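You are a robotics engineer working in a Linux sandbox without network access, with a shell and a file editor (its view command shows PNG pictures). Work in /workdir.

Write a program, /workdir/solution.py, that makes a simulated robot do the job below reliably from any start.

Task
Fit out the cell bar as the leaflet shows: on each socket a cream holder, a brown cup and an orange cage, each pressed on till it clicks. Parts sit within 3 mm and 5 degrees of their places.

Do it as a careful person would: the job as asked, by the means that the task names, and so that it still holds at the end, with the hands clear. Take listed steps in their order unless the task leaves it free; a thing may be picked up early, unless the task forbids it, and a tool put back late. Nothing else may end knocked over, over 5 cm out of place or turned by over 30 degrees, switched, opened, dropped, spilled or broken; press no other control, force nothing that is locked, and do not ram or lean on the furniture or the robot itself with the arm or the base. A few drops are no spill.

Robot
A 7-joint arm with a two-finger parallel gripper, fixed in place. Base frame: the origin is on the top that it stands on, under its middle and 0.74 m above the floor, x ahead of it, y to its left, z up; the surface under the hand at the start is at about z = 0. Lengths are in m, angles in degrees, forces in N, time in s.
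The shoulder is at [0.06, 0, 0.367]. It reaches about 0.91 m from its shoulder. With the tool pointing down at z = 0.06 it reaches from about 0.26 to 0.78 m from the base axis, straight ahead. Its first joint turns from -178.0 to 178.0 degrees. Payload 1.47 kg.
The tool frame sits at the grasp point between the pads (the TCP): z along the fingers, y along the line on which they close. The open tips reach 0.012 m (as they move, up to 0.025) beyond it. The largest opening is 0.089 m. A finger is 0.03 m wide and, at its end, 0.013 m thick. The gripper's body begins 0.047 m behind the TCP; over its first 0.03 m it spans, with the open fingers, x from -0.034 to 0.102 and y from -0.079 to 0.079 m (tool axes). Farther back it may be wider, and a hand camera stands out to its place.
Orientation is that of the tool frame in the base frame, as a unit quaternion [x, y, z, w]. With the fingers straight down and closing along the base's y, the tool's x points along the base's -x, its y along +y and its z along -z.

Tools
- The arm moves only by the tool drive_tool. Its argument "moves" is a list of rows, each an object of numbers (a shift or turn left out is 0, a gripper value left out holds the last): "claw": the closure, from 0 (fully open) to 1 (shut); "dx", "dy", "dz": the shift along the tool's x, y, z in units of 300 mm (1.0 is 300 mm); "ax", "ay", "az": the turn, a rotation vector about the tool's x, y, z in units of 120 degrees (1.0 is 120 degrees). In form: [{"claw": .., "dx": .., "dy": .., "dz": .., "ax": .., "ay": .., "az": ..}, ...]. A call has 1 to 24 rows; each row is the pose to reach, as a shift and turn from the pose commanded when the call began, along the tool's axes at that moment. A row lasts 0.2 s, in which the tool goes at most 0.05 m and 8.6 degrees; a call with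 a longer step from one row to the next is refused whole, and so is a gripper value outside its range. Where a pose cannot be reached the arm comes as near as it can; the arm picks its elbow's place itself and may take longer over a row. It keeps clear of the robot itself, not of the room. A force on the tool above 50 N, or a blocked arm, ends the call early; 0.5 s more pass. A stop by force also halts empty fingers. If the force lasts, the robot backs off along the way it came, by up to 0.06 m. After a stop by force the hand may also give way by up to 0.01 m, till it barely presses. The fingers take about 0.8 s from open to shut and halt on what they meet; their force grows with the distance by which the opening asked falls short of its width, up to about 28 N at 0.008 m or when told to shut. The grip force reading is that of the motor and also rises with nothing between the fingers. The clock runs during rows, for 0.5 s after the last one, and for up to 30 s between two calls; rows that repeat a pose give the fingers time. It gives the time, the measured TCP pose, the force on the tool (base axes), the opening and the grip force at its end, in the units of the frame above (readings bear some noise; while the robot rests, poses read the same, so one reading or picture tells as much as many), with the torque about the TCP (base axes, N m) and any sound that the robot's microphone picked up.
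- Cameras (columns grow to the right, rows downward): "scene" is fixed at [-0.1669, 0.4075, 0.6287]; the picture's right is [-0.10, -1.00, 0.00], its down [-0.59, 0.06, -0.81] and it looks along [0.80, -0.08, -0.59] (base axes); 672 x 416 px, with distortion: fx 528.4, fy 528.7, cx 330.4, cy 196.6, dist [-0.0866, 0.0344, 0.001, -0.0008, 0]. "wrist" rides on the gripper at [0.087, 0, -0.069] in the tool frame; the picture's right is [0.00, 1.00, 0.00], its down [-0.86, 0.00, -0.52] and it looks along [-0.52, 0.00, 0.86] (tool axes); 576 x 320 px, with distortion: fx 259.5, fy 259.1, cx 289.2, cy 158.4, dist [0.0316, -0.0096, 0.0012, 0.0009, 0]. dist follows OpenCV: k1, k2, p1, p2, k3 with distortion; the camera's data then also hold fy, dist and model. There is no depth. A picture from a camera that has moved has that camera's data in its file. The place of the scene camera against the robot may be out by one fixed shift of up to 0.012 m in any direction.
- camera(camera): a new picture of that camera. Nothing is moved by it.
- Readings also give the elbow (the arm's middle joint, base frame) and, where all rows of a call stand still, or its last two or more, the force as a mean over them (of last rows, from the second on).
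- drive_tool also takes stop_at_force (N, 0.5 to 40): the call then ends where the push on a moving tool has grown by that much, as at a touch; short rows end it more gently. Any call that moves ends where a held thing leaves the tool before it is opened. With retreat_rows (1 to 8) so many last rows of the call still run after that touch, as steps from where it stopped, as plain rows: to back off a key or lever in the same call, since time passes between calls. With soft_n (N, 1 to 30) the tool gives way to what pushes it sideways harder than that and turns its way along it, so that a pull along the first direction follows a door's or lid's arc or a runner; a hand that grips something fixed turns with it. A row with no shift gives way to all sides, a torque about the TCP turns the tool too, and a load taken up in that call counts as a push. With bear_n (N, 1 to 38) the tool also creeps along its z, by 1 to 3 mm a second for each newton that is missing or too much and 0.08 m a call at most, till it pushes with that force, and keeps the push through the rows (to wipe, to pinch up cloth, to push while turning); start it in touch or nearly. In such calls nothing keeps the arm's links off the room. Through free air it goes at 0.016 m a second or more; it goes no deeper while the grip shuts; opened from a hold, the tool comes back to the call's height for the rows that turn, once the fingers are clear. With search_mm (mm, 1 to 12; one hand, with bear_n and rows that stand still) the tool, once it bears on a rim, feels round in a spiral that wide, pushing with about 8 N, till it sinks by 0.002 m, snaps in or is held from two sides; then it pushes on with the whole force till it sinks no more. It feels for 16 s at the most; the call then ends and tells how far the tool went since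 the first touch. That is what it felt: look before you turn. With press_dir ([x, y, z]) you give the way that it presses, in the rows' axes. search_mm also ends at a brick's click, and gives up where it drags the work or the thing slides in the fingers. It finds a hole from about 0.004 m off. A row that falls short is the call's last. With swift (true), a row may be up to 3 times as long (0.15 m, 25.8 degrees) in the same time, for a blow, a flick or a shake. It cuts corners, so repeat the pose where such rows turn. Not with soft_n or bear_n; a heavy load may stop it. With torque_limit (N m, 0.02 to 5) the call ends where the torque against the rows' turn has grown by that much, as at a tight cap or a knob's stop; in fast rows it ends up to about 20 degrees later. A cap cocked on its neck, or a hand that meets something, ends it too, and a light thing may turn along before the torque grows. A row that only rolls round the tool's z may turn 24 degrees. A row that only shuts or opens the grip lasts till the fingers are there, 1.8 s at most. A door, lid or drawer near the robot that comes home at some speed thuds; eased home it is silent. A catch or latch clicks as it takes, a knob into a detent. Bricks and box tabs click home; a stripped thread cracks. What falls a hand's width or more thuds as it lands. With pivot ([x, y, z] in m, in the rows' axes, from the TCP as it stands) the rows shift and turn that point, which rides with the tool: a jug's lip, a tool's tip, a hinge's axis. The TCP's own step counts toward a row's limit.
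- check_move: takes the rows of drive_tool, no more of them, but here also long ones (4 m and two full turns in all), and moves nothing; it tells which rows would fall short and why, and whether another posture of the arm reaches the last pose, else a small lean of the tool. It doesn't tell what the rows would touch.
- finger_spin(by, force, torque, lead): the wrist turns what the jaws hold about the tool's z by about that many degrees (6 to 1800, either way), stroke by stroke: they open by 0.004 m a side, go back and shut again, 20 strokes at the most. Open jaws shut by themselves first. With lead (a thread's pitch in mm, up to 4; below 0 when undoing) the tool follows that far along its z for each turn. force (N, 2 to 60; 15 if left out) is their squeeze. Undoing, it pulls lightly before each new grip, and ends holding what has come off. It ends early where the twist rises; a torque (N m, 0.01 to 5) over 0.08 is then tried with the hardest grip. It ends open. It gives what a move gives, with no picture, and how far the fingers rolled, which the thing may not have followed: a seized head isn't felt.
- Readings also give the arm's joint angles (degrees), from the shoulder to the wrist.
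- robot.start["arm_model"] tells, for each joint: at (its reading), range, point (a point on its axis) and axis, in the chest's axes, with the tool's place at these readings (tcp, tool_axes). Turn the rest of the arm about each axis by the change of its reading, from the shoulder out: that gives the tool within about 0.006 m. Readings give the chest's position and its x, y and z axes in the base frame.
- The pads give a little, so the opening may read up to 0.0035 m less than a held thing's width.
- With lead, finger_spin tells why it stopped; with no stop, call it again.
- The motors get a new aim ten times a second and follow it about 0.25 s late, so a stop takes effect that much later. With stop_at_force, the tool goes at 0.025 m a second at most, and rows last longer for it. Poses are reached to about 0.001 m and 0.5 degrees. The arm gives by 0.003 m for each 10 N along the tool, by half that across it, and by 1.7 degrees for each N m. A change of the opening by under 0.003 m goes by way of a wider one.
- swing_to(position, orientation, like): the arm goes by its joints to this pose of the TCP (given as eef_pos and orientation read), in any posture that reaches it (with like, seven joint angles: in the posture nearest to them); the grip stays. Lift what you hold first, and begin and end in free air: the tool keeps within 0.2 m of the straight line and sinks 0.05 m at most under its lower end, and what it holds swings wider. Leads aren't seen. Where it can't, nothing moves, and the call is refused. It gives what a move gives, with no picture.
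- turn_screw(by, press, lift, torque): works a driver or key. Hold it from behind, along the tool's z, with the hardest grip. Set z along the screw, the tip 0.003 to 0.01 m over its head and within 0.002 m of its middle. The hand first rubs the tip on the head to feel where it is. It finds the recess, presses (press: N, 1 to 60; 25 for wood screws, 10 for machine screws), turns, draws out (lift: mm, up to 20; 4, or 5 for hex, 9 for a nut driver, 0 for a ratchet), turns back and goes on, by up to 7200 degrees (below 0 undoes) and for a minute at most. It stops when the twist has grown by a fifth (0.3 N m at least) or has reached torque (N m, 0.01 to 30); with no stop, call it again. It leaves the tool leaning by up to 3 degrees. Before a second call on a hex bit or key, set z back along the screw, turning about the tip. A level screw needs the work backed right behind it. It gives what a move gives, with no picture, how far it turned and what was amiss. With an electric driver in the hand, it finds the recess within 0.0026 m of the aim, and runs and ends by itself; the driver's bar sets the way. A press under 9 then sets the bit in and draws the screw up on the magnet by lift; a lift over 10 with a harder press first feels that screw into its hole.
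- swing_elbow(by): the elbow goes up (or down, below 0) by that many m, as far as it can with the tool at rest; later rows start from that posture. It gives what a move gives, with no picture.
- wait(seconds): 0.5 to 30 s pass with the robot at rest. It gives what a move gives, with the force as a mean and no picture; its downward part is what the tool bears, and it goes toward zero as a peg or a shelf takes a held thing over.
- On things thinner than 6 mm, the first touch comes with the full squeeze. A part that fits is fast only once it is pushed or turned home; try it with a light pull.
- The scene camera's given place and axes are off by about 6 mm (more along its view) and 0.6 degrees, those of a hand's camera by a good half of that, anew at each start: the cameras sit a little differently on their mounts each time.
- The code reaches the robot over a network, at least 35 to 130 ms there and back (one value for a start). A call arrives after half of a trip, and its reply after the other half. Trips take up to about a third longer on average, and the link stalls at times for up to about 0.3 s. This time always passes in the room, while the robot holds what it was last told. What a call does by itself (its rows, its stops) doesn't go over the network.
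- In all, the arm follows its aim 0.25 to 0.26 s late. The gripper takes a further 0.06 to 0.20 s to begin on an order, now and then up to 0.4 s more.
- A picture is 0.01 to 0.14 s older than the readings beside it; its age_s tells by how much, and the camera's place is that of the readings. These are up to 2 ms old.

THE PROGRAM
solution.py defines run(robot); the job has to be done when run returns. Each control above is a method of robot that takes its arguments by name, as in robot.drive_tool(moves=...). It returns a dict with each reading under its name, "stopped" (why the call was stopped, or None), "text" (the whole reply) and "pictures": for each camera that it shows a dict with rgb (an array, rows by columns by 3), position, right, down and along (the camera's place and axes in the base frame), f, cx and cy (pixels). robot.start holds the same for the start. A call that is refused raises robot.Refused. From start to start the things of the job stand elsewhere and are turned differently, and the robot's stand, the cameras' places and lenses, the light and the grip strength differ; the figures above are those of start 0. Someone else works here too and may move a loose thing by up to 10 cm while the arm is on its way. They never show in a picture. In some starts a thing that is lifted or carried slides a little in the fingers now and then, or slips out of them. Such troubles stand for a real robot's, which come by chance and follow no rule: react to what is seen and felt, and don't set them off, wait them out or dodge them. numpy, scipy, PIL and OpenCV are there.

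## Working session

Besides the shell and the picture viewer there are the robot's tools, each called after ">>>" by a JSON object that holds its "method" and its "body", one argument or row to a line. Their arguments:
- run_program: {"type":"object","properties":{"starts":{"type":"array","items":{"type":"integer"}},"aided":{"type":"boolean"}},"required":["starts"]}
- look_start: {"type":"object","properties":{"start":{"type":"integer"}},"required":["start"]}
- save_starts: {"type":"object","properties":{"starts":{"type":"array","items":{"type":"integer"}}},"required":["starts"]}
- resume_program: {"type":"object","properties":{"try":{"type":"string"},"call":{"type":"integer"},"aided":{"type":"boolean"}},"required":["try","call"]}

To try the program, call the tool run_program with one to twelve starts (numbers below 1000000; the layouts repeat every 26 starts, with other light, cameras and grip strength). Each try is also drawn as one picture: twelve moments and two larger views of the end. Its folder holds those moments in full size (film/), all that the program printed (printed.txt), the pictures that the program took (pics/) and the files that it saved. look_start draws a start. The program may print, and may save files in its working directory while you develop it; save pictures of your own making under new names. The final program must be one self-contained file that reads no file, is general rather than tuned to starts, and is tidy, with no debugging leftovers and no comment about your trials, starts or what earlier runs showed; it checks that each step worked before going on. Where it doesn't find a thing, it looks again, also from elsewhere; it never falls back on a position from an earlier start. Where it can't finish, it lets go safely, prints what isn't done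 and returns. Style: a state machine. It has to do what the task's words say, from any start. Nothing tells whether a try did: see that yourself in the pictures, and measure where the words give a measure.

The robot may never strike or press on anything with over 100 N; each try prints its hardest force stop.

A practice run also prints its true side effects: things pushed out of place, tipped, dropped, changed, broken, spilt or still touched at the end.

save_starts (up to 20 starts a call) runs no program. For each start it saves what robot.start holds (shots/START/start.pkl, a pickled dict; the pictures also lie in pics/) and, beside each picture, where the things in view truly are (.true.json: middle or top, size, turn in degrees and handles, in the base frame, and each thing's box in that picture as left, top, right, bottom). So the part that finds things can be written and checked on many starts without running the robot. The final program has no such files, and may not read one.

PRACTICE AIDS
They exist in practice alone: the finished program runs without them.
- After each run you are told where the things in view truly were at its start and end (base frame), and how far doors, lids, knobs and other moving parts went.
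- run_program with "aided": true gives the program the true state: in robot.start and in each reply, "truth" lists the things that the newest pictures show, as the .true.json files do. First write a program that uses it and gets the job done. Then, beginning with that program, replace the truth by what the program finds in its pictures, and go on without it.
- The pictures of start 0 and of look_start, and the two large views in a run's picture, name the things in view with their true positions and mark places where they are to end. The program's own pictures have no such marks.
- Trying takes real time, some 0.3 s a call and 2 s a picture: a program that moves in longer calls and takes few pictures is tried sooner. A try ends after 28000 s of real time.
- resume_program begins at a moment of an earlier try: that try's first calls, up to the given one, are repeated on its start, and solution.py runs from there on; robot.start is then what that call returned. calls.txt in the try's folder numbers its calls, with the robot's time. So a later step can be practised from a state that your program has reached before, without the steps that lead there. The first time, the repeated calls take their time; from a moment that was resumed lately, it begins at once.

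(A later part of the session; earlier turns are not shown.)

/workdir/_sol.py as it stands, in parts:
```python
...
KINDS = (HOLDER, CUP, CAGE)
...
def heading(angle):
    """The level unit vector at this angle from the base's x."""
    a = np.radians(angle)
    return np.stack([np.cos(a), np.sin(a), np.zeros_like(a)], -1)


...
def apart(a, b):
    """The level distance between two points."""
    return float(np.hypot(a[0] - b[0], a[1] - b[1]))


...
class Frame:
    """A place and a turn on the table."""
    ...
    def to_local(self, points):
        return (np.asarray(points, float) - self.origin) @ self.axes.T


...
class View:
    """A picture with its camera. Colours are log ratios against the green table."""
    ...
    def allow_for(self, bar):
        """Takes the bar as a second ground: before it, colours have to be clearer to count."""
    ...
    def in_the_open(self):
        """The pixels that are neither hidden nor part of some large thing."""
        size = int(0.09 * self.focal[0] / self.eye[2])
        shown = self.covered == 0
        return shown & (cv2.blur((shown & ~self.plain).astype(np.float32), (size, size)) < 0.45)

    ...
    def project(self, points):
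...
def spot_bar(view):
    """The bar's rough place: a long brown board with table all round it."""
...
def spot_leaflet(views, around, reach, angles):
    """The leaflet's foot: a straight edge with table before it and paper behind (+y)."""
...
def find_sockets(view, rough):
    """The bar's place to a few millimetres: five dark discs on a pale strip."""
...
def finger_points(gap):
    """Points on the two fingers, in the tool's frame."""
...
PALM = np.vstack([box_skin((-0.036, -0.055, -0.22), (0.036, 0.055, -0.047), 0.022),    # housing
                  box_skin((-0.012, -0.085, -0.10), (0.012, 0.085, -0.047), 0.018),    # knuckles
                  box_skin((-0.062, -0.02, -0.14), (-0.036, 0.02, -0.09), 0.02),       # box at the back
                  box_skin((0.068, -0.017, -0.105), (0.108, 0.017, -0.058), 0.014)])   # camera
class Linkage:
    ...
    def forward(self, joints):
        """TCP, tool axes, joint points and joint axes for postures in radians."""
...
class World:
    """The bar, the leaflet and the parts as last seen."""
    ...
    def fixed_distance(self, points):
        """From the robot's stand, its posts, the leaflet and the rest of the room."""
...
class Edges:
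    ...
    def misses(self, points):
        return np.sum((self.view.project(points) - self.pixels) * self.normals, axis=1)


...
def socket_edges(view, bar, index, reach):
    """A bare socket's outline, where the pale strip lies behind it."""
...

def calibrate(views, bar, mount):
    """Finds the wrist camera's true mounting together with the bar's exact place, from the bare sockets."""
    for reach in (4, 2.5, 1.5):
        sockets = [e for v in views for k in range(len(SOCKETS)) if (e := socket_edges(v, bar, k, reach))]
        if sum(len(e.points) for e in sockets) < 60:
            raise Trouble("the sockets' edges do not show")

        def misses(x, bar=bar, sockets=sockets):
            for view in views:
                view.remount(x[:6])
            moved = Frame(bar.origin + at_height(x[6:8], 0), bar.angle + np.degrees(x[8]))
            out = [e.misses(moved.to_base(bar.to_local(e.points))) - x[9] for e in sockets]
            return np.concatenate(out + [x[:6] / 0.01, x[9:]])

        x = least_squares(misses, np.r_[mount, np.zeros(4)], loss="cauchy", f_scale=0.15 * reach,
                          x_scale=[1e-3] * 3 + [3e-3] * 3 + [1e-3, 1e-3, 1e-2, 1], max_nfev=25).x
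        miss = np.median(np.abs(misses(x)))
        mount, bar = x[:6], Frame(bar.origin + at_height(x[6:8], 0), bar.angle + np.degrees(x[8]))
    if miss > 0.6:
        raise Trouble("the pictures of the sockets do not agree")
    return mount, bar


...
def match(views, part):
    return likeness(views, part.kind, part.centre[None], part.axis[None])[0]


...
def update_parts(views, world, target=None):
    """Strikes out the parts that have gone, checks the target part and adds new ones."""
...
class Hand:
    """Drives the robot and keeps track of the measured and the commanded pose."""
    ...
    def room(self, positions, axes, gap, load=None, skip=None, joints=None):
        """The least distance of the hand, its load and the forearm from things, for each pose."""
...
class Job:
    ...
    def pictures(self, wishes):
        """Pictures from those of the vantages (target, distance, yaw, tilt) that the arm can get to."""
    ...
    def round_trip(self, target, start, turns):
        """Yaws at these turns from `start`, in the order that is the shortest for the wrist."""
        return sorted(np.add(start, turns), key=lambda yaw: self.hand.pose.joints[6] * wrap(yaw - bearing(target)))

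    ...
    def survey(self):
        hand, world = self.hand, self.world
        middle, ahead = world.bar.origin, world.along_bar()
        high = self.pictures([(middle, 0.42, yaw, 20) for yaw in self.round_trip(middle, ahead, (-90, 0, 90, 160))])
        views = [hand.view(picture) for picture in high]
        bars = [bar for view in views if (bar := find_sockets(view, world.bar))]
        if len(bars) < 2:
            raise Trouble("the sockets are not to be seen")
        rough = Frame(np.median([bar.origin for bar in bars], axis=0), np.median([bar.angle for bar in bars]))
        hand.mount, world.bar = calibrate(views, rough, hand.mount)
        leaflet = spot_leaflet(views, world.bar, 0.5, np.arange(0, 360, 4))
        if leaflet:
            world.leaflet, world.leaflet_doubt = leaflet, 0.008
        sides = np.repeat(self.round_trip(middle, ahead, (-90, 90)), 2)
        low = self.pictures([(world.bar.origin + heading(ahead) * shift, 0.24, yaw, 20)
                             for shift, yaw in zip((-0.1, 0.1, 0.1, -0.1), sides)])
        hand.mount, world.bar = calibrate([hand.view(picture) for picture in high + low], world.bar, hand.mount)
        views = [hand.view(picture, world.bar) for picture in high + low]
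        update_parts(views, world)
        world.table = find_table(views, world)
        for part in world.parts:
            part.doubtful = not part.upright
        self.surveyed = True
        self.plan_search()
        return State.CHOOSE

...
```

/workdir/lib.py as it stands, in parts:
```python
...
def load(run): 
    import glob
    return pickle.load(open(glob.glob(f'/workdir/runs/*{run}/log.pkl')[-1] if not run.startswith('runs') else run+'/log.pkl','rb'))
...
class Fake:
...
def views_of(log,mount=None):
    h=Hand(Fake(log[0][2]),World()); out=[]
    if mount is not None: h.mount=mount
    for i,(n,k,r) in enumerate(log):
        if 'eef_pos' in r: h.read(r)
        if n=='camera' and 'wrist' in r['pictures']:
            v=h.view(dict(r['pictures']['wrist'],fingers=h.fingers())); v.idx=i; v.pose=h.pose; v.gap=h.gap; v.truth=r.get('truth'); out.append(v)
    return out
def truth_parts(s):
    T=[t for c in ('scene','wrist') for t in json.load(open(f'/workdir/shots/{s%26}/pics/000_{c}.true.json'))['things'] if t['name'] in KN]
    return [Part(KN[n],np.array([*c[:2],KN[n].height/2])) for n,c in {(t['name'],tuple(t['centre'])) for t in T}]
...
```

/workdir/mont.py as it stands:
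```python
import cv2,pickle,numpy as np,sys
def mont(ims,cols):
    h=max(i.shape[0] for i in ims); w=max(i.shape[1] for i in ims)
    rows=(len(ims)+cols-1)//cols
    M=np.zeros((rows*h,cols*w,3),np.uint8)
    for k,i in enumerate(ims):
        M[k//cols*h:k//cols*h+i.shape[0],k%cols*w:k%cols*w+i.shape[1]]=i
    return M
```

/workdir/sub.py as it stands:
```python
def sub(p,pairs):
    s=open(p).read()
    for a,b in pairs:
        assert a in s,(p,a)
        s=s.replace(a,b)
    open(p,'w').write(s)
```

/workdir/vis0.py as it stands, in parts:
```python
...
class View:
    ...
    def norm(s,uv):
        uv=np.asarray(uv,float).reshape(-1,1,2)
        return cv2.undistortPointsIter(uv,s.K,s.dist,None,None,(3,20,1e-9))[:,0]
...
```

```bash
cd /workdir && cat runs/016_start6/dbg.txt | cut -c1-2500; echo; echo ------; cat runs/016_start11/dbg.txt | cut -c1-600
```

```text
#1 find_bar  #3 survey [-0.0199  0.0034  0.0077 -0.0112 -0.0493  0.2433] Frame(origin=array([0.43874966, 0.22569376, 0.        ]), angle=np.float64(14.187633259835447)) [4, 3, 4] [] #20 choose  #20 search +holder(0.393,0.166,0.008 up?) +cup(0.708,0.154,0.007 up?) +cup(0.703,0.249,0.006 ly-7?) #24 choose  #24 study +cup(0.676,0.145,0.006 ly172?) +cup(0.643,0.230,0.007 up?) -cage(0.392,0.104,0.034 up) -holder(0.210,0.158,0.008 up) -holder(0.526,0.142,0.008 up) -cup(0.334,0.086,0.007 up) -holder(0.393,0.166,0.008 up?) -cup(0.703,0.249,0.006 ly-7?) #32 choose  #32 search +cage(0.403,0.294,0.034 up?) +cage(0.478,0.317,0.034 up?) +cage(0.680,0.375,0.034 up?) +cage(0.741,0.202,0.013 ly-37?) +holder(0.584,0.362,0.009 ly120?) +holder(0.537,0.104,0.008 up?) +holder(0.661,0.311,0.008 up?) +cup(0.729,0.122,0.007 up?) +cup(0.460,0.264,0.024 up?) -cage(0.469,0.357,0.034 up) -cage(0.393,0.334,0.034 up) -holder(0.574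,0.401,0.008 up) -holder(0.650,0.351,0.008 up) -cup(0.334,0.331,0.007 up) -cup(0.667,0.260,0.007 up) -cup(0.708,0.154,0.007 up?) -cup(0.676,0.145,0.006 ly172?) -cup(0.643,0.230,0.007 up?) #36 choose  #36 study +holder(0.473,0.182,0.008 up?) +cup(0.311,0.265,0.007 up?) +cup(0.426,0.128,0.006 ly-1?) -cage(0.665,0.409,0.034 up) -cage(0.478,0.317,0.034 up?) -cage(0.680,0.375,0.034 up?) -holder(0.584,0.362,0.009 ly120?) -holder(0.661,0.311,0.008 up?) #44 choose  #44 study +cage(0.640,0.332,0.013 ly70?) +holder(0.534,0.462,0.008 up?) +cup(0.295,0.339,0.007 up?) +cup(0.288,0.144,0.007 down?) +cup(0.337,0.074,0.006 ly-6?) -holder(0.537,0.104,0.008 up?) -cup(0.729,0.122,0.007 up?) -holder(0.473,0.182,0.008 up?) -cup(0.426,0.128,0.006 ly-1?) #52 choose  #52 study +cup(0.693,0.268,0.007 up?) +cup(0.595,0.159,0.006 ly4?) +cup(0.719,0.273,0.007 up?) +cup(0.631,0.290,0.007 up?) -cup(0.311,0.265,0.007 up?) -cage(0.640,0.332,0.013 ly70?) -holder(0.534,0.462,0.008 up?) -cup(0.295,0.339,0.007 up?) #60 choose  #60 search +cage(0.355,0.125,0.034 up?) +holder(0.165,0.172,0.008 up?) +holder(0.347,0.171,0.024 up?) +holder(0.482,0.157,0.008 up?) +cup(0.392,0.315,0.007 up?) -cage(0.403,0.294,0.034 up?) -cup(0.288,0.144,0.007 down?) -cup(0.337,0.074,0.006 ly-6?) -cup(0.595,0.159,0.006 ly4?) #64 choose  #64 study +holder(0.194,0.213,0.008 up?) +cup(0.267,0.212,0.006 ly104?) -holder(0.165,0.172,0.008 up?) #66 choose  #66 study +cup(0.673,0.154,0.007 up?) -cup(0.693,0.268,0.007 up?) -cup(0.719,0.273,0.007 up?) -cage(0.355,0.125,0.034 up?) -holder(0.347,0.171,0.024 up?) -holder(0.482,0.157
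 #205 park  Not done: holder 1, cup 1, cage 1, holder 2, cup 2, cage 2, holder 3, cup 3, cage 3, holder 4, cup 4, cage 4, holder 5, cup 5, cage 5

------
#1 find_bar  #3 survey [ 0.0026 -0.002   0.001   0.0021 -0.0045  0.0007] Frame(origin=array([ 0.44079292, -0.07599078,  0.        ]), angle=np.float64(-0.0046402986460104345)) [5, 5, 5] [] #19 choose 
  holder(0.634,0.060,0.008 up) -> 0 tilt 0/0 x 0.000 cost 0.7  #19 approach  #22 take #27 carry  #28 press miss [-1.3  0.6  0.1]  #32 let_go  #34 choose 
  holder(0.452,0.058,0.008 up) -> 1 tilt 0/0 x 0.000 cost 0.1  #34 approach  #36 take #41 carry  #42 press miss [-0.7  1.1  0.7]  #46 let_go  #48 choose 
  holder(0.540,-0.238,0.008 up) -> 2 tilt 0/0 x 0.000 cost 0.7  #48 approach  #50 take #54 carry  #55 press miss [-0.5  1.1  1.6]  #59 let_go  #61 choose 
  holder(0.203,-0.180,0.008 up) -> 3 tilt -10/-10 x 0.004 cost 2.6  #61 approach  #63 take #68 carry  #69 press miss [0.5 0.6 0.7]  #73 let_go  #75 choose 
  holder(0.528,-0.021,0.008 up) -> 4 tilt 0/0 x 0.013 cost 7.5  #75 approach  #77 take #82 carry  #83 press miss [-0.3  1.   0.6]  #87 let_go  #89 choose  #89 inspect  #94 choose 
  cup(0.340,-0.147,0.007 up) -> 0 tilt 0/0 x 0.000 cost 0.0  #94 approach  #97 take #102 carry  #103 press miss [-0.4 -0.3 -0.1]  #107 let_go  #109 choose 
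  cup(0.490,-0.203,0.007 up) -> 1 tilt 0/0 x 0.000 cost 0.0  #109 approach  #111 take #116 carry  #117 press miss [-0.3  0.4 -0.2]  #121 let_go  #123 choose 
  cup(0.540,0.061,0.007 up) -> 2 tilt 0/0 x 0.000 cost 0.0  #123 approach  #125 take #130 carry  #131 press miss [-0.6  0.7 -0.1]  #135 let_go  #137 choose 
  cup(0.374,0.100,0.007 up) -> 3 tilt 0/0 x 0.000 cost 0.0  #137 approach  #139 take #144 carry  #145 press miss [-0.4  0.3  0.1]  #149 let_go  #151 choose 
  cup(0.626,-0.012,0.007 up) -> 4 tilt 0/0 x 0.000 cost 0.1  #151 approach  #153 take #158 carry  #159 press miss [-0.1  0.1  0.2]  #163 let_go  #165 choose  #165 inspect  #170 choose 
  cage(0.565,-0.189,0.034 up) -> 0 tilt 0/0 x 0.000 cost 0.0  #170 approach  #173 take #178 carry  #179 press miss [-0.7  0.9  0. ]  #183 let_go  #185 choose 
  cage(0.650,-0.055,0.034 up) -> 1 tilt 0/0 x 0.000 cost 0.1  #185 approach  #187 take #191 carry  #192 press miss [-0.8  1.   0. ]  #195 let_go  #197 choose 
  cage(0.370,0.016,0.034 up) -> 2 tilt 0/0 x 0.000 cost 0.1  #197 approach  #199 take #204 carry  #205 press miss [-0.5  0.6 -0.3]  #209 let_go  #211 choose 
  cage(0.468,-0.025,0.034 up) -> 3 tilt 0/0 x 0.000 cost 0.5  #211 approach  #213 take #217 carry  #218 press miss [-1.1  0.5  0. ]  #221 let_go  #223 choose 
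  cage(0.294,0.002,0.034 up) -> 4 tilt -10/-10 x 0.006 cost 2.8  #223 approach  #225 take #229 carry  #230 press miss [-0.1  1.   0.2]  #234 let_go  #236 choose  #236 inspect  #241 choose  #241 park  All five holders, cups and cages are on.
```

View /workdir/runs/016_start6/film.png

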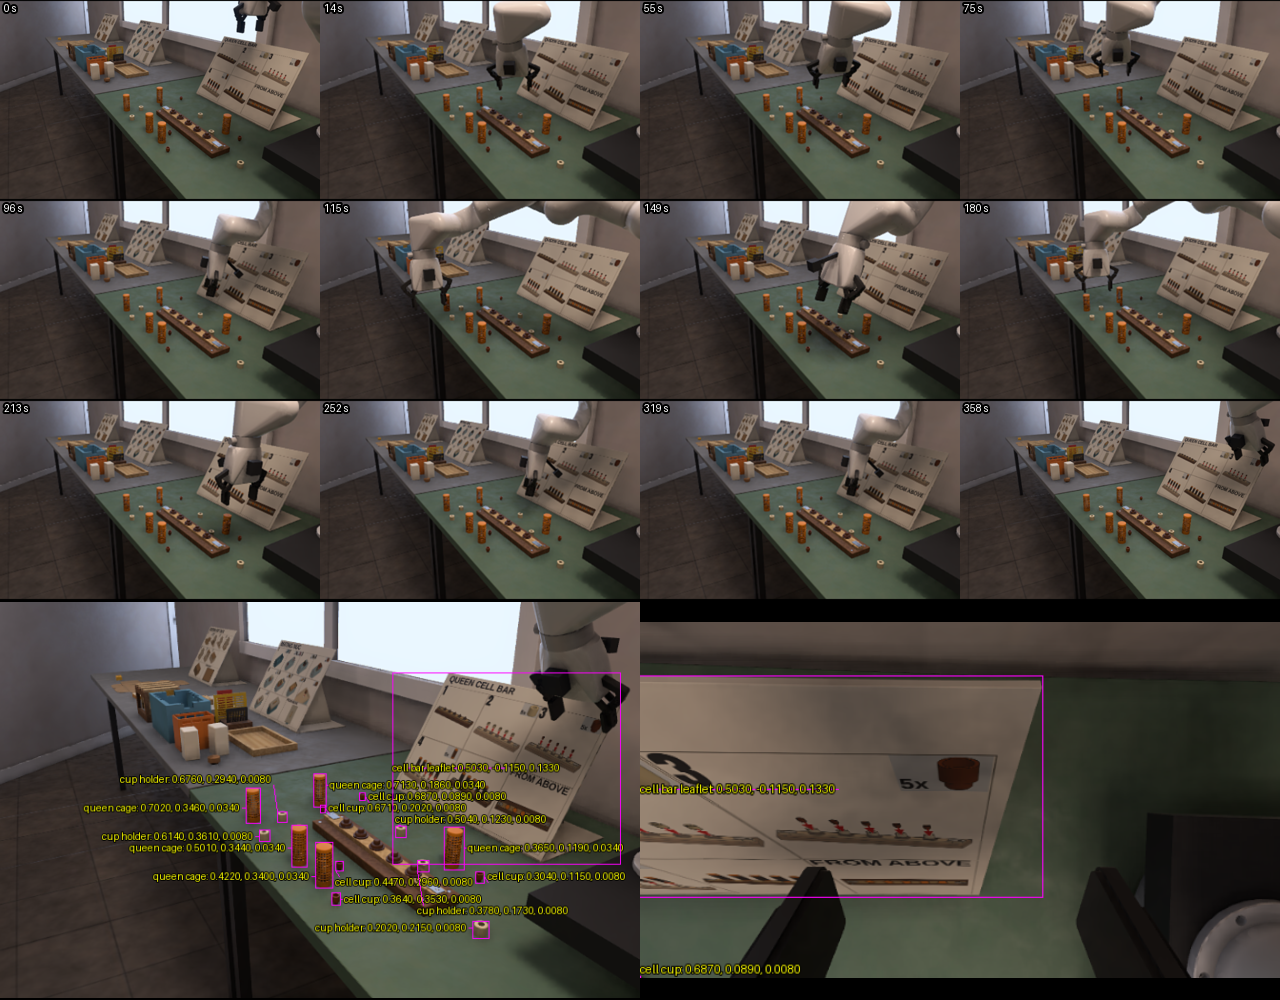

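```bash
cd /workdir && cat calls.py show.py; python calls.py 016_start6 0 22 | cut -c1-220; python show.py 016_start6 0 20 3; tr '#' '\n' < runs/016_start6/dbg.txt | grep -v '^[0-9]* \(study\|search\|choose\)' | cut -c1-200
```

```text
from lib import *
log=load(sys.argv[1])
for i in range(int(sys.argv[2]),min(int(sys.argv[3]),len(log))):
    n,k,r=log[i]
    if n=='camera': print(i,'camera'); continue
    if 'refused' in r: print(i,n,r); continue
    ex=[l for l in r['text'].split('\n') if not l.startswith(('t:','eef_pos','orientation','force','wrist_t','finger_gap','grasp_f','joint a','elbow','chest'))]
    print(i,n,{a:b for a,b in k.items() if a not in('moves','position','orientation','like')},r['t'],r['eef_pos'],'gap',r['finger_gap'],'F',r['force'],'j7',r['joint angles'][6],ex)
from lib import *
log=load(sys.argv[1]); P=pics(log)
a,b=int(sys.argv[2]),int(sys.argv[3])
ims=[]
for i,p in P[a:b]:
    im=np.asarray(p['rgb']).copy(); cv2.putText(im,str(i),(5,20),0,.6,(255,255,0),1); ims.append(im)
cv2.imwrite('v/a.png',mont(ims,int(sys.argv[4]) if len(sys.argv)>4 else 3)[...,::-1])
0 start {} 0.0 [0.4606, -0.0473, 0.3345] gap 0.0889 F [-0.4, 0.5, 0.1] j7 135.4 []
1 camera
2 swing_to {} 7.2 [0.5322, -0.0558, 0.3571] gap 0.0889 F [0.1, -0.3, 0.0] j7 136.5 []
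3 swing_to {} 10.4 [0.4358, 0.1966, 0.3169] gap 0.0889 F [-0.5, 0.0, -0.4] j7 131.8 []
4 camera
5 swing_to {} 14.1 [0.4527, 0.1981, 0.1601] gap 0.0889 F [1.0, 1.6, -0.2] j7 104.8 []
6 swing_to {} 16.0 [0.4582, 0.2203, 0.3171] gap 0.0889 F [0.5, 0.3, 0.0] j7 44.2 []
7 camera
8 swing_to {} 19.4 [0.4351, 0.2436, 0.3165] gap 0.0889 F [0.7, 1.0, 0.0] j7 -78.3 []
9 camera
10 swing_to {} 21.5 [0.4131, 0.2276, 0.3174] gap 0.0889 F [-0.2, 0.2, 0.9] j7 -139.9 []
11 camera
12 swing_to {} 31.1 [0.3377, 0.2145, 0.1406] gap 0.0889 F [-0.3, -0.9, 0.6] j7 -105.2 []
13 camera
14 swing_to {} 33.5 [0.5374, 0.215, 0.1399] gap 0.0889 F [-0.4, 0.0, -0.1] j7 -100.2 []
15 camera
16 swing_to {} 39.1 [0.5385, 0.2369, 0.1399] gap 0.0889 F [-0.2, 0.5, -0.4] j7 134.2 []
17 camera
18 swing_to {} 41.5 [0.3398, 0.2366, 0.1403] gap 0.0889 F [-0.1, -0.3, -0.1] j7 151.3 []
19 camera
20 swing_to {} 54.5 [0.4362, 0.2269, 0.1791] gap 0.0889 F [-0.8, -0.7, -0.3] j7 86.0 []
21 camera

1 find_bar  
3 survey [-0.0199  0.0034  0.0077 -0.0112 -0.0493  0.2433] Frame(origin=array([0.43874966, 0.22569376, 0.        ]), angle=np.float64(14.187633259835447)) [4, 3, 4] [] 
 
205 park  Not done: holder 1, cup 1, cage 1, holder 2, cup 2, cage 2, holder 3, cup 3, cage 3, holder 4, cup 4, cage 4, holder 5, cup 5, cage 5
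```

View /workdir/v/a.png

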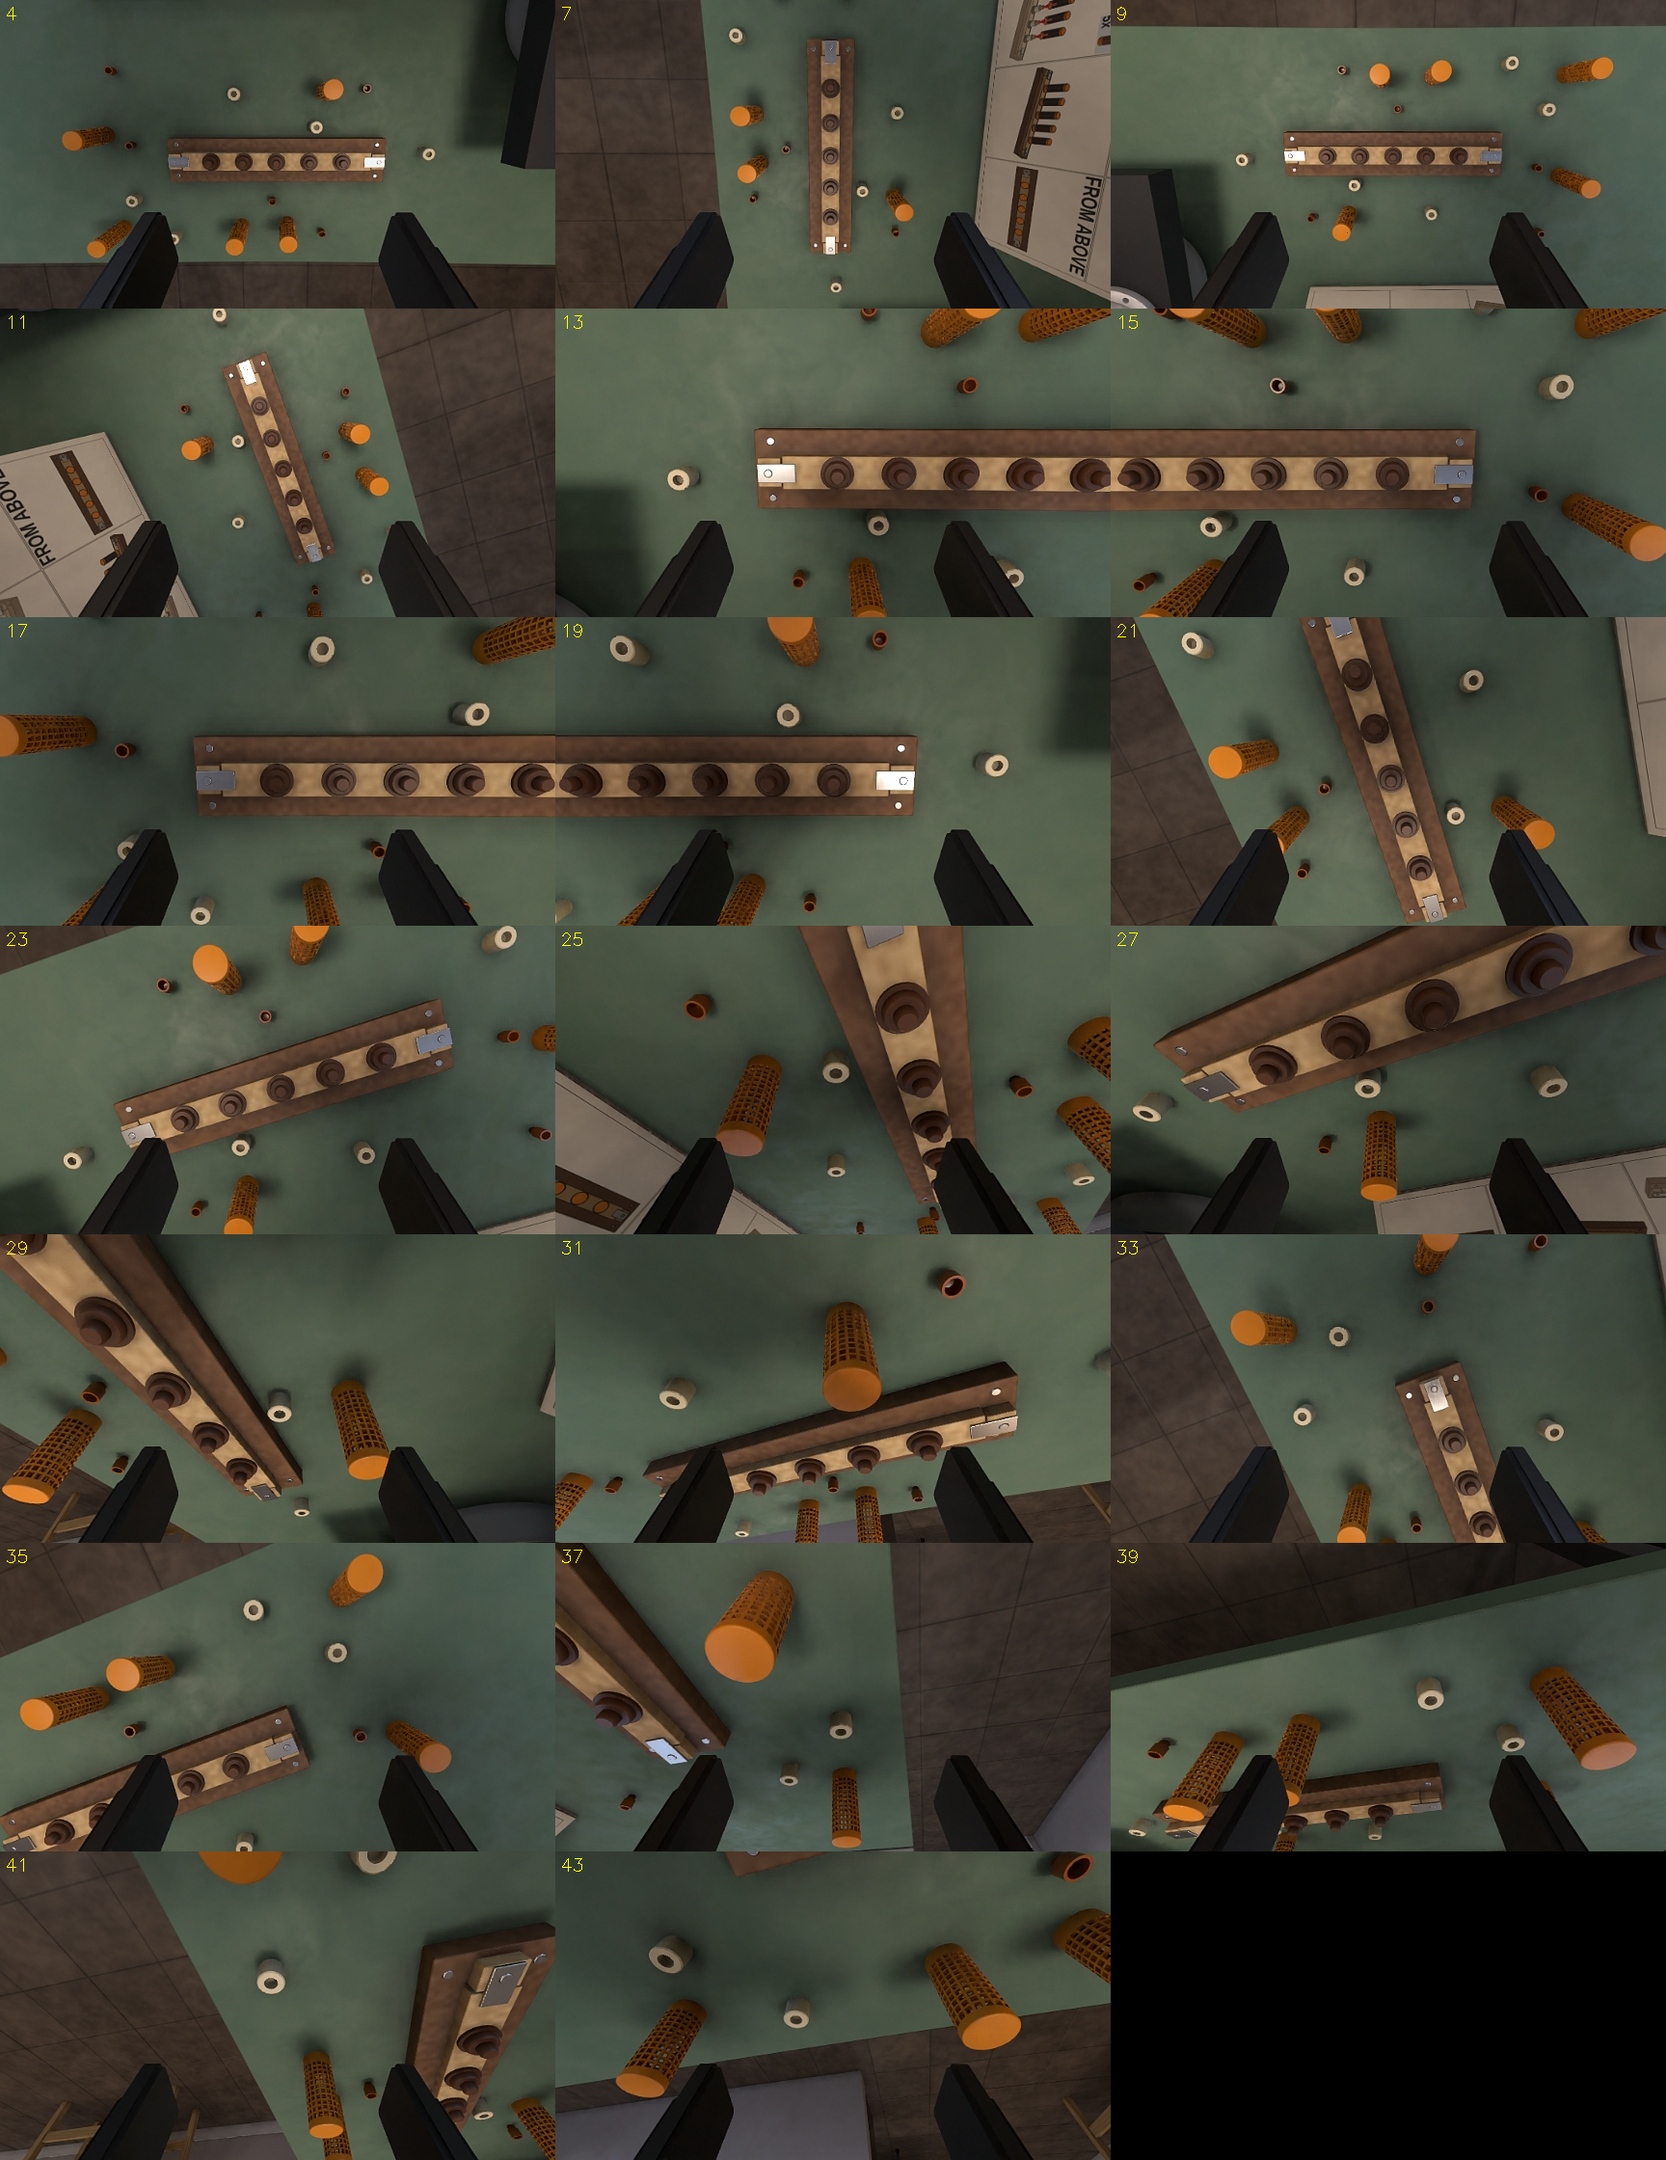

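```bash
cd /workdir && cat > t16.py <<'E'
from lib import *
log=load(sys.argv[1]); st=pickle.load(open(glob.glob(f'runs/*{sys.argv[1]}/states.pkl')[-1],'rb'))
o,a=st[1][3]; print('scene bar',o,a, 'leaflet',st[1][4])
V=views_of(log)[:8]
bars=[find_sockets(v,Frame(o,a)) for v in V[:4]]
for b in bars: print(b)
rough = Frame(np.median([bar.origin for bar in bars], axis=0), np.median([bar.angle for bar in bars]))
m,b=calibrate(V[:4],rough,np.zeros(6)); print(m,b)
m,b=calibrate(V,b,m); print(m,b)
for i in (1,3): print(st[i][2:5])
E
python t16.py 016_start6; python - <<'E'
import pickle
print(pickle.load(open('/workdir/layouts.pkl','rb'))[6])
E
```

```text
scene bar [0.435 0.22  0.   ] 0.0 leaflet (array([ 0.52, -0.03,  0.  ]), 181.0)
Frame(origin=array([0.441, 0.228, 0.   ]), angle=0.0)
Frame(origin=array([0.437, 0.224, 0.   ]), angle=0.0)
Frame(origin=array([0.439, 0.222, 0.   ]), angle=0.0)
Frame(origin=array([0.443, 0.224, 0.   ]), angle=0.0)
[-0.0205  0.0027  0.0079 -0.0086 -0.0503  0.2712] Frame(origin=array([0.4386, 0.2258, 0.    ]), angle=np.float64(15.790386746068597))
[ 0.0004 -0.0032  0.0078 -0.0003  0.0003  0.0001] Frame(origin=array([0.4403, 0.2249, 0.    ]), angle=np.float64(-0.00968038026677724))
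(array([0., 0., 0., 0., 0., 0.]), (array([0.435, 0.22 , 0.   ]), 0.0), (array([ 0.52, -0.03,  0.  ]), 181.0))
(array([-0.0199,  0.0034,  0.0077, -0.0112, -0.0493,  0.2433]), (array([0.4387, 0.2257, 0.    ]), np.float64(14.187633259835447)), (array([ 0.5245, -0.0045,  0.    ]), 197.0))
((array([0.44377147, 0.22527278, 0.        ]), 180.0), (array([ 0.51377147, -0.01972722,  0.        ]), 181.0))
```

```bash
cd /workdir && cat > t17.py <<'E'
from lib import *
log=load('016_start6'); st=pickle.load(open(glob.glob(f'runs/*016_start6/states.pkl')[-1],'rb'))
w=World(); w.bar=Frame(*st[1][3]); w.leaflet=Frame(*st[1][4]); h=Hand(Fake(log[0][2]),w)
a,b=np.radians(log[3][2]['joint angles']),np.radians(log[6][2]['joint angles'])
print(np.degrees(a),np.degrees(b),np.degrees(log[5][2]['joint angles'])*0+log[5][2]['joint angles'])
J=a+np.linspace(0,1,12)[:,None]*(b-a); P,A,_,_=h.linkage.forward(J)
print(P[:,2]); print(h.room(P,A,h.gap,joints=J)); print(h.room(P,A,h.gap))
w.leaflet=Frame(np.array([.5138,-.0197,0]),181.); w.leaflet_doubt=0
prev=None
for i,(n,k,r) in enumerate(log):
    if 'joint angles' not in r: continue
    j=np.radians(r['joint angles'])
    if prev is not None and n=='swing_to':
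        J=prev+np.linspace(0,1,30)[:,None]*(j-prev); P,A,_,_=h.linkage.forward(J)
        pts=P[:,None]+np.vstack([PALM,finger_points(.089)])@A.transpose(0,2,1)
        d=w.fixed_distance(pts).min()
        if d<.01: print(i,'%.3f'%d,r['force'],r['stopped'],r.get('heard'))
    prev=j
E
python t17.py
```

```text
[-101.4   -1.1  137.2  117.4  -16.    74.4  131.8] [ 31.9 -12.6   0.7 137.8 -17.   39.1  44.2] [ 33.6  12.2   0.2 133.2 -32.3  40.  104.8]
[0.3165 0.3037 0.2945 0.289  0.2871 0.2886 0.2928 0.2987 0.3053 0.3113 0.3155 0.3168]
[0.1318 0.1259 0.1214 0.1185 0.1169 0.1167 0.1175 0.1168 0.1085 0.0978 0.0957 0.094 ]
[0.23   0.2273 0.2226 0.2256 0.226  0.2294 0.2366 0.2448 0.2504 0.2557 0.2614 0.2627]
154 0.008 [0.3, -0.9, 0.7] None None
156 0.008 [0.2, -0.4, 0.7] None None
203 0.003 [0.6, 0.7, 1.7] None None
```

```bash
cd /workdir && python - <<'E'
from sub import sub
sub('src/45_edges.py',[('''def calibrate(views, bar, mount):''','''def lenient(misses, scale):
    """Shrinks the misses that are much larger than `scale`, so that false edges count for little."""
    return np.sign(misses) * scale * np.sqrt(np.log1p((misses / scale) ** 2))


def calibrate(views, bar, mount):'''),
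('''        def misses(x, bar=bar, sockets=sockets):''','''        def misses(x, bar=bar, sockets=sockets, scale=0.15 * reach):'''),
('''            return np.concatenate(out + [x[:6] / 0.01, x[9:]])

        x = least_squares(misses, np.r_[mount, np.zeros(4)], loss="cauchy", f_scale=0.15 * reach,
                          x_scale=[1e-3] * 3 + [3e-3] * 3 + [1e-3, 1e-3, 1e-2, 1], max_nfev=25).x
''','''            return np.r_[lenient(np.concatenate(out), scale), x[:6] / 0.01, x[9]]

        x = least_squares(misses, np.r_[mount, np.zeros(4)], x_scale=[1e-3] * 3 + [3e-3] * 3 + [1e-3, 1e-3, 1e-2, 1], max_nfev=25).x
'''),
('''    if miss > 0.6:''','''    if miss > 0.35 or np.linalg.norm(mount[:3]) > 0.025 or np.linalg.norm(mount[3:]) > np.radians(2.5):''')])
sub('src/70_job.py',[('''        high = self.pictures([(middle, 0.42, yaw, 20) for yaw in self.round_trip(middle, ahead, (-90, 0, 90, 160))])
''','''        yaws = self.round_trip(middle, ahead, (-90, 0, 90, 160))
        high = self.pictures([(middle + heading(ahead) * shift, 0.42, yaw, 20) for shift, yaw in zip((-0.05, 0, 0.05, 0), yaws)])
''')])
E
cat > t18.py <<'E'
from lib import *
import _sol
LAY=pickle.load(open('layouts.pkl','rb'))
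for d in sorted(glob.glob('runs/0*_start*')):
    if not os.path.exists(d+'/log.pkl') or d[5:8]<'007': continue
    log=load(d)[:40]; 
    sc=[r['pictures']['scene'] for n,k,r in log if 'scene' in r.get('pictures',{})]
    bar=spot_bar(View(sc[-1] if len(sc)<3 else sc[0])); V=views_of(log)[:8]
    if len(V)<8: continue
    bars=[b for v in V[:4] if (b:=find_sockets(v,bar))]
    rough = Frame(np.median([bar.origin for bar in bars], axis=0), np.median([bar.angle for bar in bars]))
    t=time.time()
    try:
        m1,b1=calibrate(V[:4],rough,np.zeros(6)); V=views_of(log,m1)[:8]
        m,b=calibrate(V,b1,m1)
    except Trouble as e: print(d,e); continue
    E=[e for v in V for k in range(5) if (e:=socket_edges(v,b,k,1.5))]; r=np.concatenate([e.misses(e.points) for e in E])
    print(d[5:],len(bars),(m1*1000).round(0),(m*1000).round(1),b.origin[:2],'%.2f %.2f'%(b1.angle,b.angle),'n',len(r),'miss %.2f'%np.median(np.abs(r-np.median(r))),'%.1fs'%(time.time()-t))
E
python t18.py
```

```text
007_start21 4 [-1. -0.  1. -2.  1.  0.] [-0.2 -0.7  1.3 -0.9  2.  -5.1] [0.4898 0.274 ] 0.28 -0.04 n 1094 miss 0.14 2.2s
007_start7 4 [-0.  1. -2. -4.  3.  0.] [ 0.3  1.7 -1.4 -5.4  3.8 -1.3] [0.3894 0.0744] 0.14 0.04 n 1096 miss 0.14 4.6s
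008_start16 4 [ 1.  1.  3. -1.  1.  0.] [ 0.7  0.8  3.  -1.1 -0.2 -3.3] [ 0.3399 -0.0759] 0.27 0.08 n 1103 miss 0.23 2.8s
008_start19 4 [ 0.  1. 10. -3.  1.  0.] [-0.5  0.4  9.5 -2.3 -0.2 -4.1] [0.151  0.5407] 45.26 45.01 n 1087 miss 0.20 4.4s
008_start20 4 [ 1.  1.  2. -3. -1. -0.] [ 0.4 -0.2  1.6 -1.6 -3.3  5.2] [ 0.4403 -0.0256] -0.38 -0.02 n 1090 miss 0.11 1.9s
008_start24 4 [ 3.  4. -7. -2. -2. -0.] [ 1.7  3.4 -6.8 -1.6 -3.6  0.4] [0.4398 0.0744] -0.01 0.06 n 1104 miss 0.14 1.7s
008_start3 4 [-0.  3.  0.  1.  0.  0.] [0.2 1.6 1.  2.8 1.1 2.6] [ 0.2245 -0.4412] 89.90 90.05 n 1087 miss 0.14 2.5s
009_start5 4 [3. 4. 3. 1. 6. 2.] [3.  2.8 3.5 3.9 5.9 0.9] [0.3894 0.0744] -0.06 -0.09 n 1098 miss 0.15 3.4s
010_start0 4 [ 0.  4.  8. -3. -4. -2.] [-0.6  4.2  8.  -4.5 -6.3 -6.5] [0.4902 0.2745] 0.21 -0.06 n 1104 miss 0.12 2.4s
010_start13 4 [ 1. -5. -1. -4. -2. -1.] [ 0.7 -6.  -0.6 -1.9 -2.3 -2.6] [0.4397 0.0246] 0.05 -0.01 n 1019 miss 0.14 6.0s
010_start16 4 [1. 0. 3. 1. 1. 0.] [ 0.9  1.4  2.9 -2.1  0.1 -6.5] [ 0.34  -0.076] 0.31 -0.12 n 1102 miss 0.20 3.1s
010_start2 4 [ 3. -1.  2.  1.  3.  1.] [ 1.  -1.8  2.   1.7 -2.9 -2.9] [ 0.3399 -0.0241] 0.19 -0.02 n 1106 miss 0.16 4.8s
010_start21 4 [-1. -0.  1. -2.  1. -0.] [-0.2 -0.6  1.3 -1.   2.1 -5.1] [0.4898 0.274 ] 0.25 -0.04 n 1095 miss 0.13 2.4s
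010_start7 4 [-0.  1. -2. -4.  3.  1.] [ 0.4  1.7 -1.5 -5.3  4.1 -2.6] [0.3894 0.0745] 0.15 -0.02 n 1099 miss 0.14 2.5s
011_start1 4 [ 2.  1. -2.  2. -1. -0.] [ 0.2  1.2 -2.1  2.1 -4.5  4.6] [0.4903 0.275 ] -0.26 0.05 n 1101 miss 0.17 2.2s
011_start10 4 [ 1.  0. -0. -2.  0. -0.] [ 1.9  1.2 -0.7 -4.4  1.7  1.5] [0.4396 0.0755] -0.09 -0.03 n 1100 miss 0.23 3.1s
011_start3 4 [0. 3. 0. 0. 0. 0.] [0.3 1.5 0.6 3.3 1.5 0.8] [ 0.2245 -0.4412] 89.90 89.94 n 1105 miss 0.16 2.1s
011_start4 4 [ 1.  1.  2.  2. -1. -0.] [ 0.9 -0.1  1.7  5.6 -1.4 -1.4] [0.4907 0.2752] 0.08 -0.00 n 1098 miss 0.14 2.8s
011_start6 4 [ 0. -2.  7. -5.  0.  1.] [ 0.6 -3.   7.9 -1.3  0.5  0.5] [0.4403 0.2251] -0.00 0.02 n 1089 miss 0.12 2.6s
011_start8 4 [-0. -2. -2. -1. -0. -1.] [-0.7 -3.7 -1.3  4.  -1.6  4.9] [0.3895 0.2754] 179.69 180.00 n 1104 miss 0.13 2.4s
011_start9 4 [ 1.  2.  1. -4. -4. -1.] [ 0.6  1.3  0.1 -2.3 -5.3 -1.5] [0.4396 0.075 ] 0.05 0.02 n 1098 miss 0.15 3.3s
012_start0 4 [ 0.  4.  8. -5. -3. -1.] [-0.8  4.2  7.9 -4.5 -6.6 -4.9] [0.4902 0.2746] 0.24 0.02 n 1103 miss 0.14 2.9s
013_start21 4 [-0. -1.  1.  0.  1.  0.] [-0.1 -0.9  1.2 -0.1  2.  -4.2] [0.4898 0.274 ] 0.28 0.02 n 1094 miss 0.14 3.3s
014_start16 4 [ 1.  1.  3. -0.  1.  0.] [ 0.9  0.7  3.1 -0.4  0.1 -5.6] [ 0.3399 -0.0759] 0.24 -0.05 n 1104 miss 0.18 3.4s
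015_start7 4 [ 0.  1. -2. -5.  3.  0.] [ 0.4  1.8 -1.3 -5.7  4.2 -1.4] [0.3895 0.0744] 0.13 0.03 n 1103 miss 0.13 2.5s
016_start11 4 [ 3. -1.  1. -1. -5. -1.] [ 2.6 -2.   1.   2.1 -4.5  0.7] [ 0.4408 -0.076 ] -0.11 -0.01 n 1104 miss 0.14 3.1s
016_start6 4 [ 1. -2.  8. -4.  1.  1.] [ 0.4 -3.2  7.8 -0.3  0.2  0.1] [0.4403 0.2249] 0.03 -0.01 n 1090 miss 0.17 3.4s
```

```bash
cd /workdir && sed -i 's/if miss > 0.35 or/if miss > 0.3 or/' src/45_edges.py
cat > t6.py <<'E'
from lib import *
try: CAL=pickle.load(open('cal2.pkl','rb'))
except Exception: CAL={}
def cal(d,log):
    if d not in CAL:
        sc=[r['pictures']['scene'] for n,k,r in log if 'scene' in r.get('pictures',{})]
        bar=spot_bar(View(sc[-1] if len(sc)<3 else sc[0])); V=views_of(log)[:8]
        bars=[b for v in V[:4] if (b:=find_sockets(v,bar))]
        rough = Frame(np.median([bar.origin for bar in bars], axis=0), np.median([bar.angle for bar in bars]))
        m1,b1=calibrate(V[:4],rough,np.zeros(6)); m,b=calibrate(views_of(log,m1)[:8],b1,m1)
        lf=spot_leaflet(V[:4],b,.5,np.arange(0,360,4))
        CAL[d]=(m,(b.origin,b.angle),lf and (lf.origin,lf.angle)); pickle.dump(CAL,open('cal2.pkl','wb'))
    m,b,lf=CAL[d]; w=World(); w.bar=Frame(*b); w.leaflet=lf and Frame(*lf); w.leaflet_doubt=.008
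    return m,w
if __name__=='__main__':
  for d in sorted(glob.glob('runs/0*_start*')):
    if not os.path.exists(d+'/log.pkl') or d[5:8]<'007' or (sys.argv[1:] and not any(a in d for a in sys.argv[1:])): continue
    log=load(d)[:40]; s=int(d.split('start')[1]); m,w=cal(d,log); V=views_of(log,m)[:8]; T=truth_parts(s)
    for v in V: v.allow_for(w.bar)
    t=time.time(); update_parts(V,w); P=w.parts
    D=[min([apart(p.centre,q.centre) for q in T if q.kind is p.kind]) for p in P]
    odd=['%s%s %s d%.1f fit %.2f'%(p.kind.name[:3],'' if p.upright else ' LYING' if p.lying else ' DOWN',w.bar.to_local(p.centre).round(3),x*1000,0) for p,x in zip(P,D) if x>.003 or not p.upright]
    print(d[5:],w.leaflet is not None,[sum(p.kind is k for p in P) for k in KINDS],len(T),'%.1fs'%(time.time()-t),'med %.1f'%(1000*np.median(D)),odd,flush=True)
E
timeout 570 python t6.py
```

```text
007_start21 True [5, 5, 5] 15 7.7s med 1.4 []
007_start7 True [5, 5, 5] 15 8.1s med 0.9 []
008_start16 True [5, 4, 5] 15 8.4s med 0.9 []
008_start19 True [5, 5, 5] 15 7.7s med 0.8 []
008_start20 True [5, 5, 5] 15 8.4s med 0.7 []
008_start24 True [5, 5, 5] 15 7.9s med 0.7 []
008_start3 True [5, 5, 5] 15 9.1s med 1.4 []
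008_start5 False [5, 5, 4] 15 3.5s med 1.1 []
009_start5 True [5, 5, 5] 15 7.8s med 1.3 []
010_start0 True [5, 5, 5] 15 9.6s med 0.5 []
010_start13 True [5, 5, 5] 15 8.3s med 0.7 []
010_start16 True [5, 4, 5] 15 7.5s med 1.0 []
010_start2 True [5, 5, 5] 14 8.4s med 1.2 ['cup [-0.018 -0.065  0.008] d147.6 fit 0.00']
010_start21 True [5, 5, 5] 15 8.5s med 1.4 ['cag DOWN [-0.023 -0.057  0.034] d0.7 fit 0.00']
010_start7 True [5, 5, 5] 15 8.9s med 0.9 []
011_start1 True [5, 5, 5] 14 9.6s med 0.8 ['hol [-0.18   0.122  0.008] d302.6 fit 0.00']
011_start10 True [5, 5, 5] 15 10.4s med 1.0 []
011_start3 True [5, 5, 5] 15 9.9s med 1.4 ['cag DOWN [-0.226  0.127  0.034] d2.0 fit 0.00']
011_start4 True [5, 5, 5] 15 8.4s med 0.8 []
011_start6 True [5, 5, 5] 15 8.4s med 0.9 []
011_start8 True [5, 5, 5] 15 7.8s med 0.9 []
011_start9 True [6, 5, 5] 15 10.9s med 0.7 ['hol [-0.14  -0.     0.036] d227.5 fit 0.00']
012_start0 True [5, 5, 5] 15 9.9s med 0.5 []
013_start21 True [5, 5, 5] 15 7.8s med 1.3 ['cag DOWN [-0.023 -0.057  0.034] d0.8 fit 0.00']
014_start16 True [5, 4, 5] 15 10.0s med 0.9 []
015_start7 True [5, 5, 5] 15 8.6s med 0.9 []
016_start11 True [5, 5, 5] 15 8.8s med 1.6 []
016_start6 True [5, 5, 5] 15 8.5s med 0.5 []
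```

```bash
cd /workdir && cat > t19.py <<'E'
from lib import *
from t6 import cal
d='runs/010_start16'; log=load(d)[:40]; m,w=cal(d,log); V=views_of(log,m)[:8]; T=truth_parts(16)
for v in V: v.allow_for(w.bar)
update_parts(V,w)
miss=[q for q in T if min(apart(q.centre,p.centre) for p in w.parts if p.kind is q.kind)>.004]
V=views_of(log,m)[:8]
for v in V: v.allow_for(w.bar)
ims=[]
for q in miss:
    print(q.centre,w.fixed_distance(q.centre[None]),match(V,q),[round(float(match([v],q)),2) for v in V])
    for v in V:
        c=v.project(q.centre).round().astype(int); im=cv2.getRectSubPix(v.rgb,(60,60),tuple(map(float,c)))
        t=cv2.getRectSubPix(v.tints[q.kind],(60,60),tuple(map(float,c))); o=cv2.getRectSubPix(v.in_the_open().astype(np.float32),(60,60),tuple(map(float,c)))
        print(c,end=' ')
        ims.append(cv2.resize(np.vstack([np.clip(im*1.6,0,255),np.dstack([t*255,o*120,o*0])]).astype(np.uint8),None,fx=3,fy=3,interpolation=cv2.INTER_NEAREST))
cv2.imwrite('v/a.png',mont(ims,8)[...,::-1])
E
python t19.py
```

```text
[ 0.097  -0.15    0.0075] [0.0625] 0.4269365101684759 [-0.28, nan, 0.87, 0.83, 0.22, nan, nan, nan]
[156  44] [140 208] [334 296] [451 106] [426  53] [705  72] [-86 241] [125 243] 
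```

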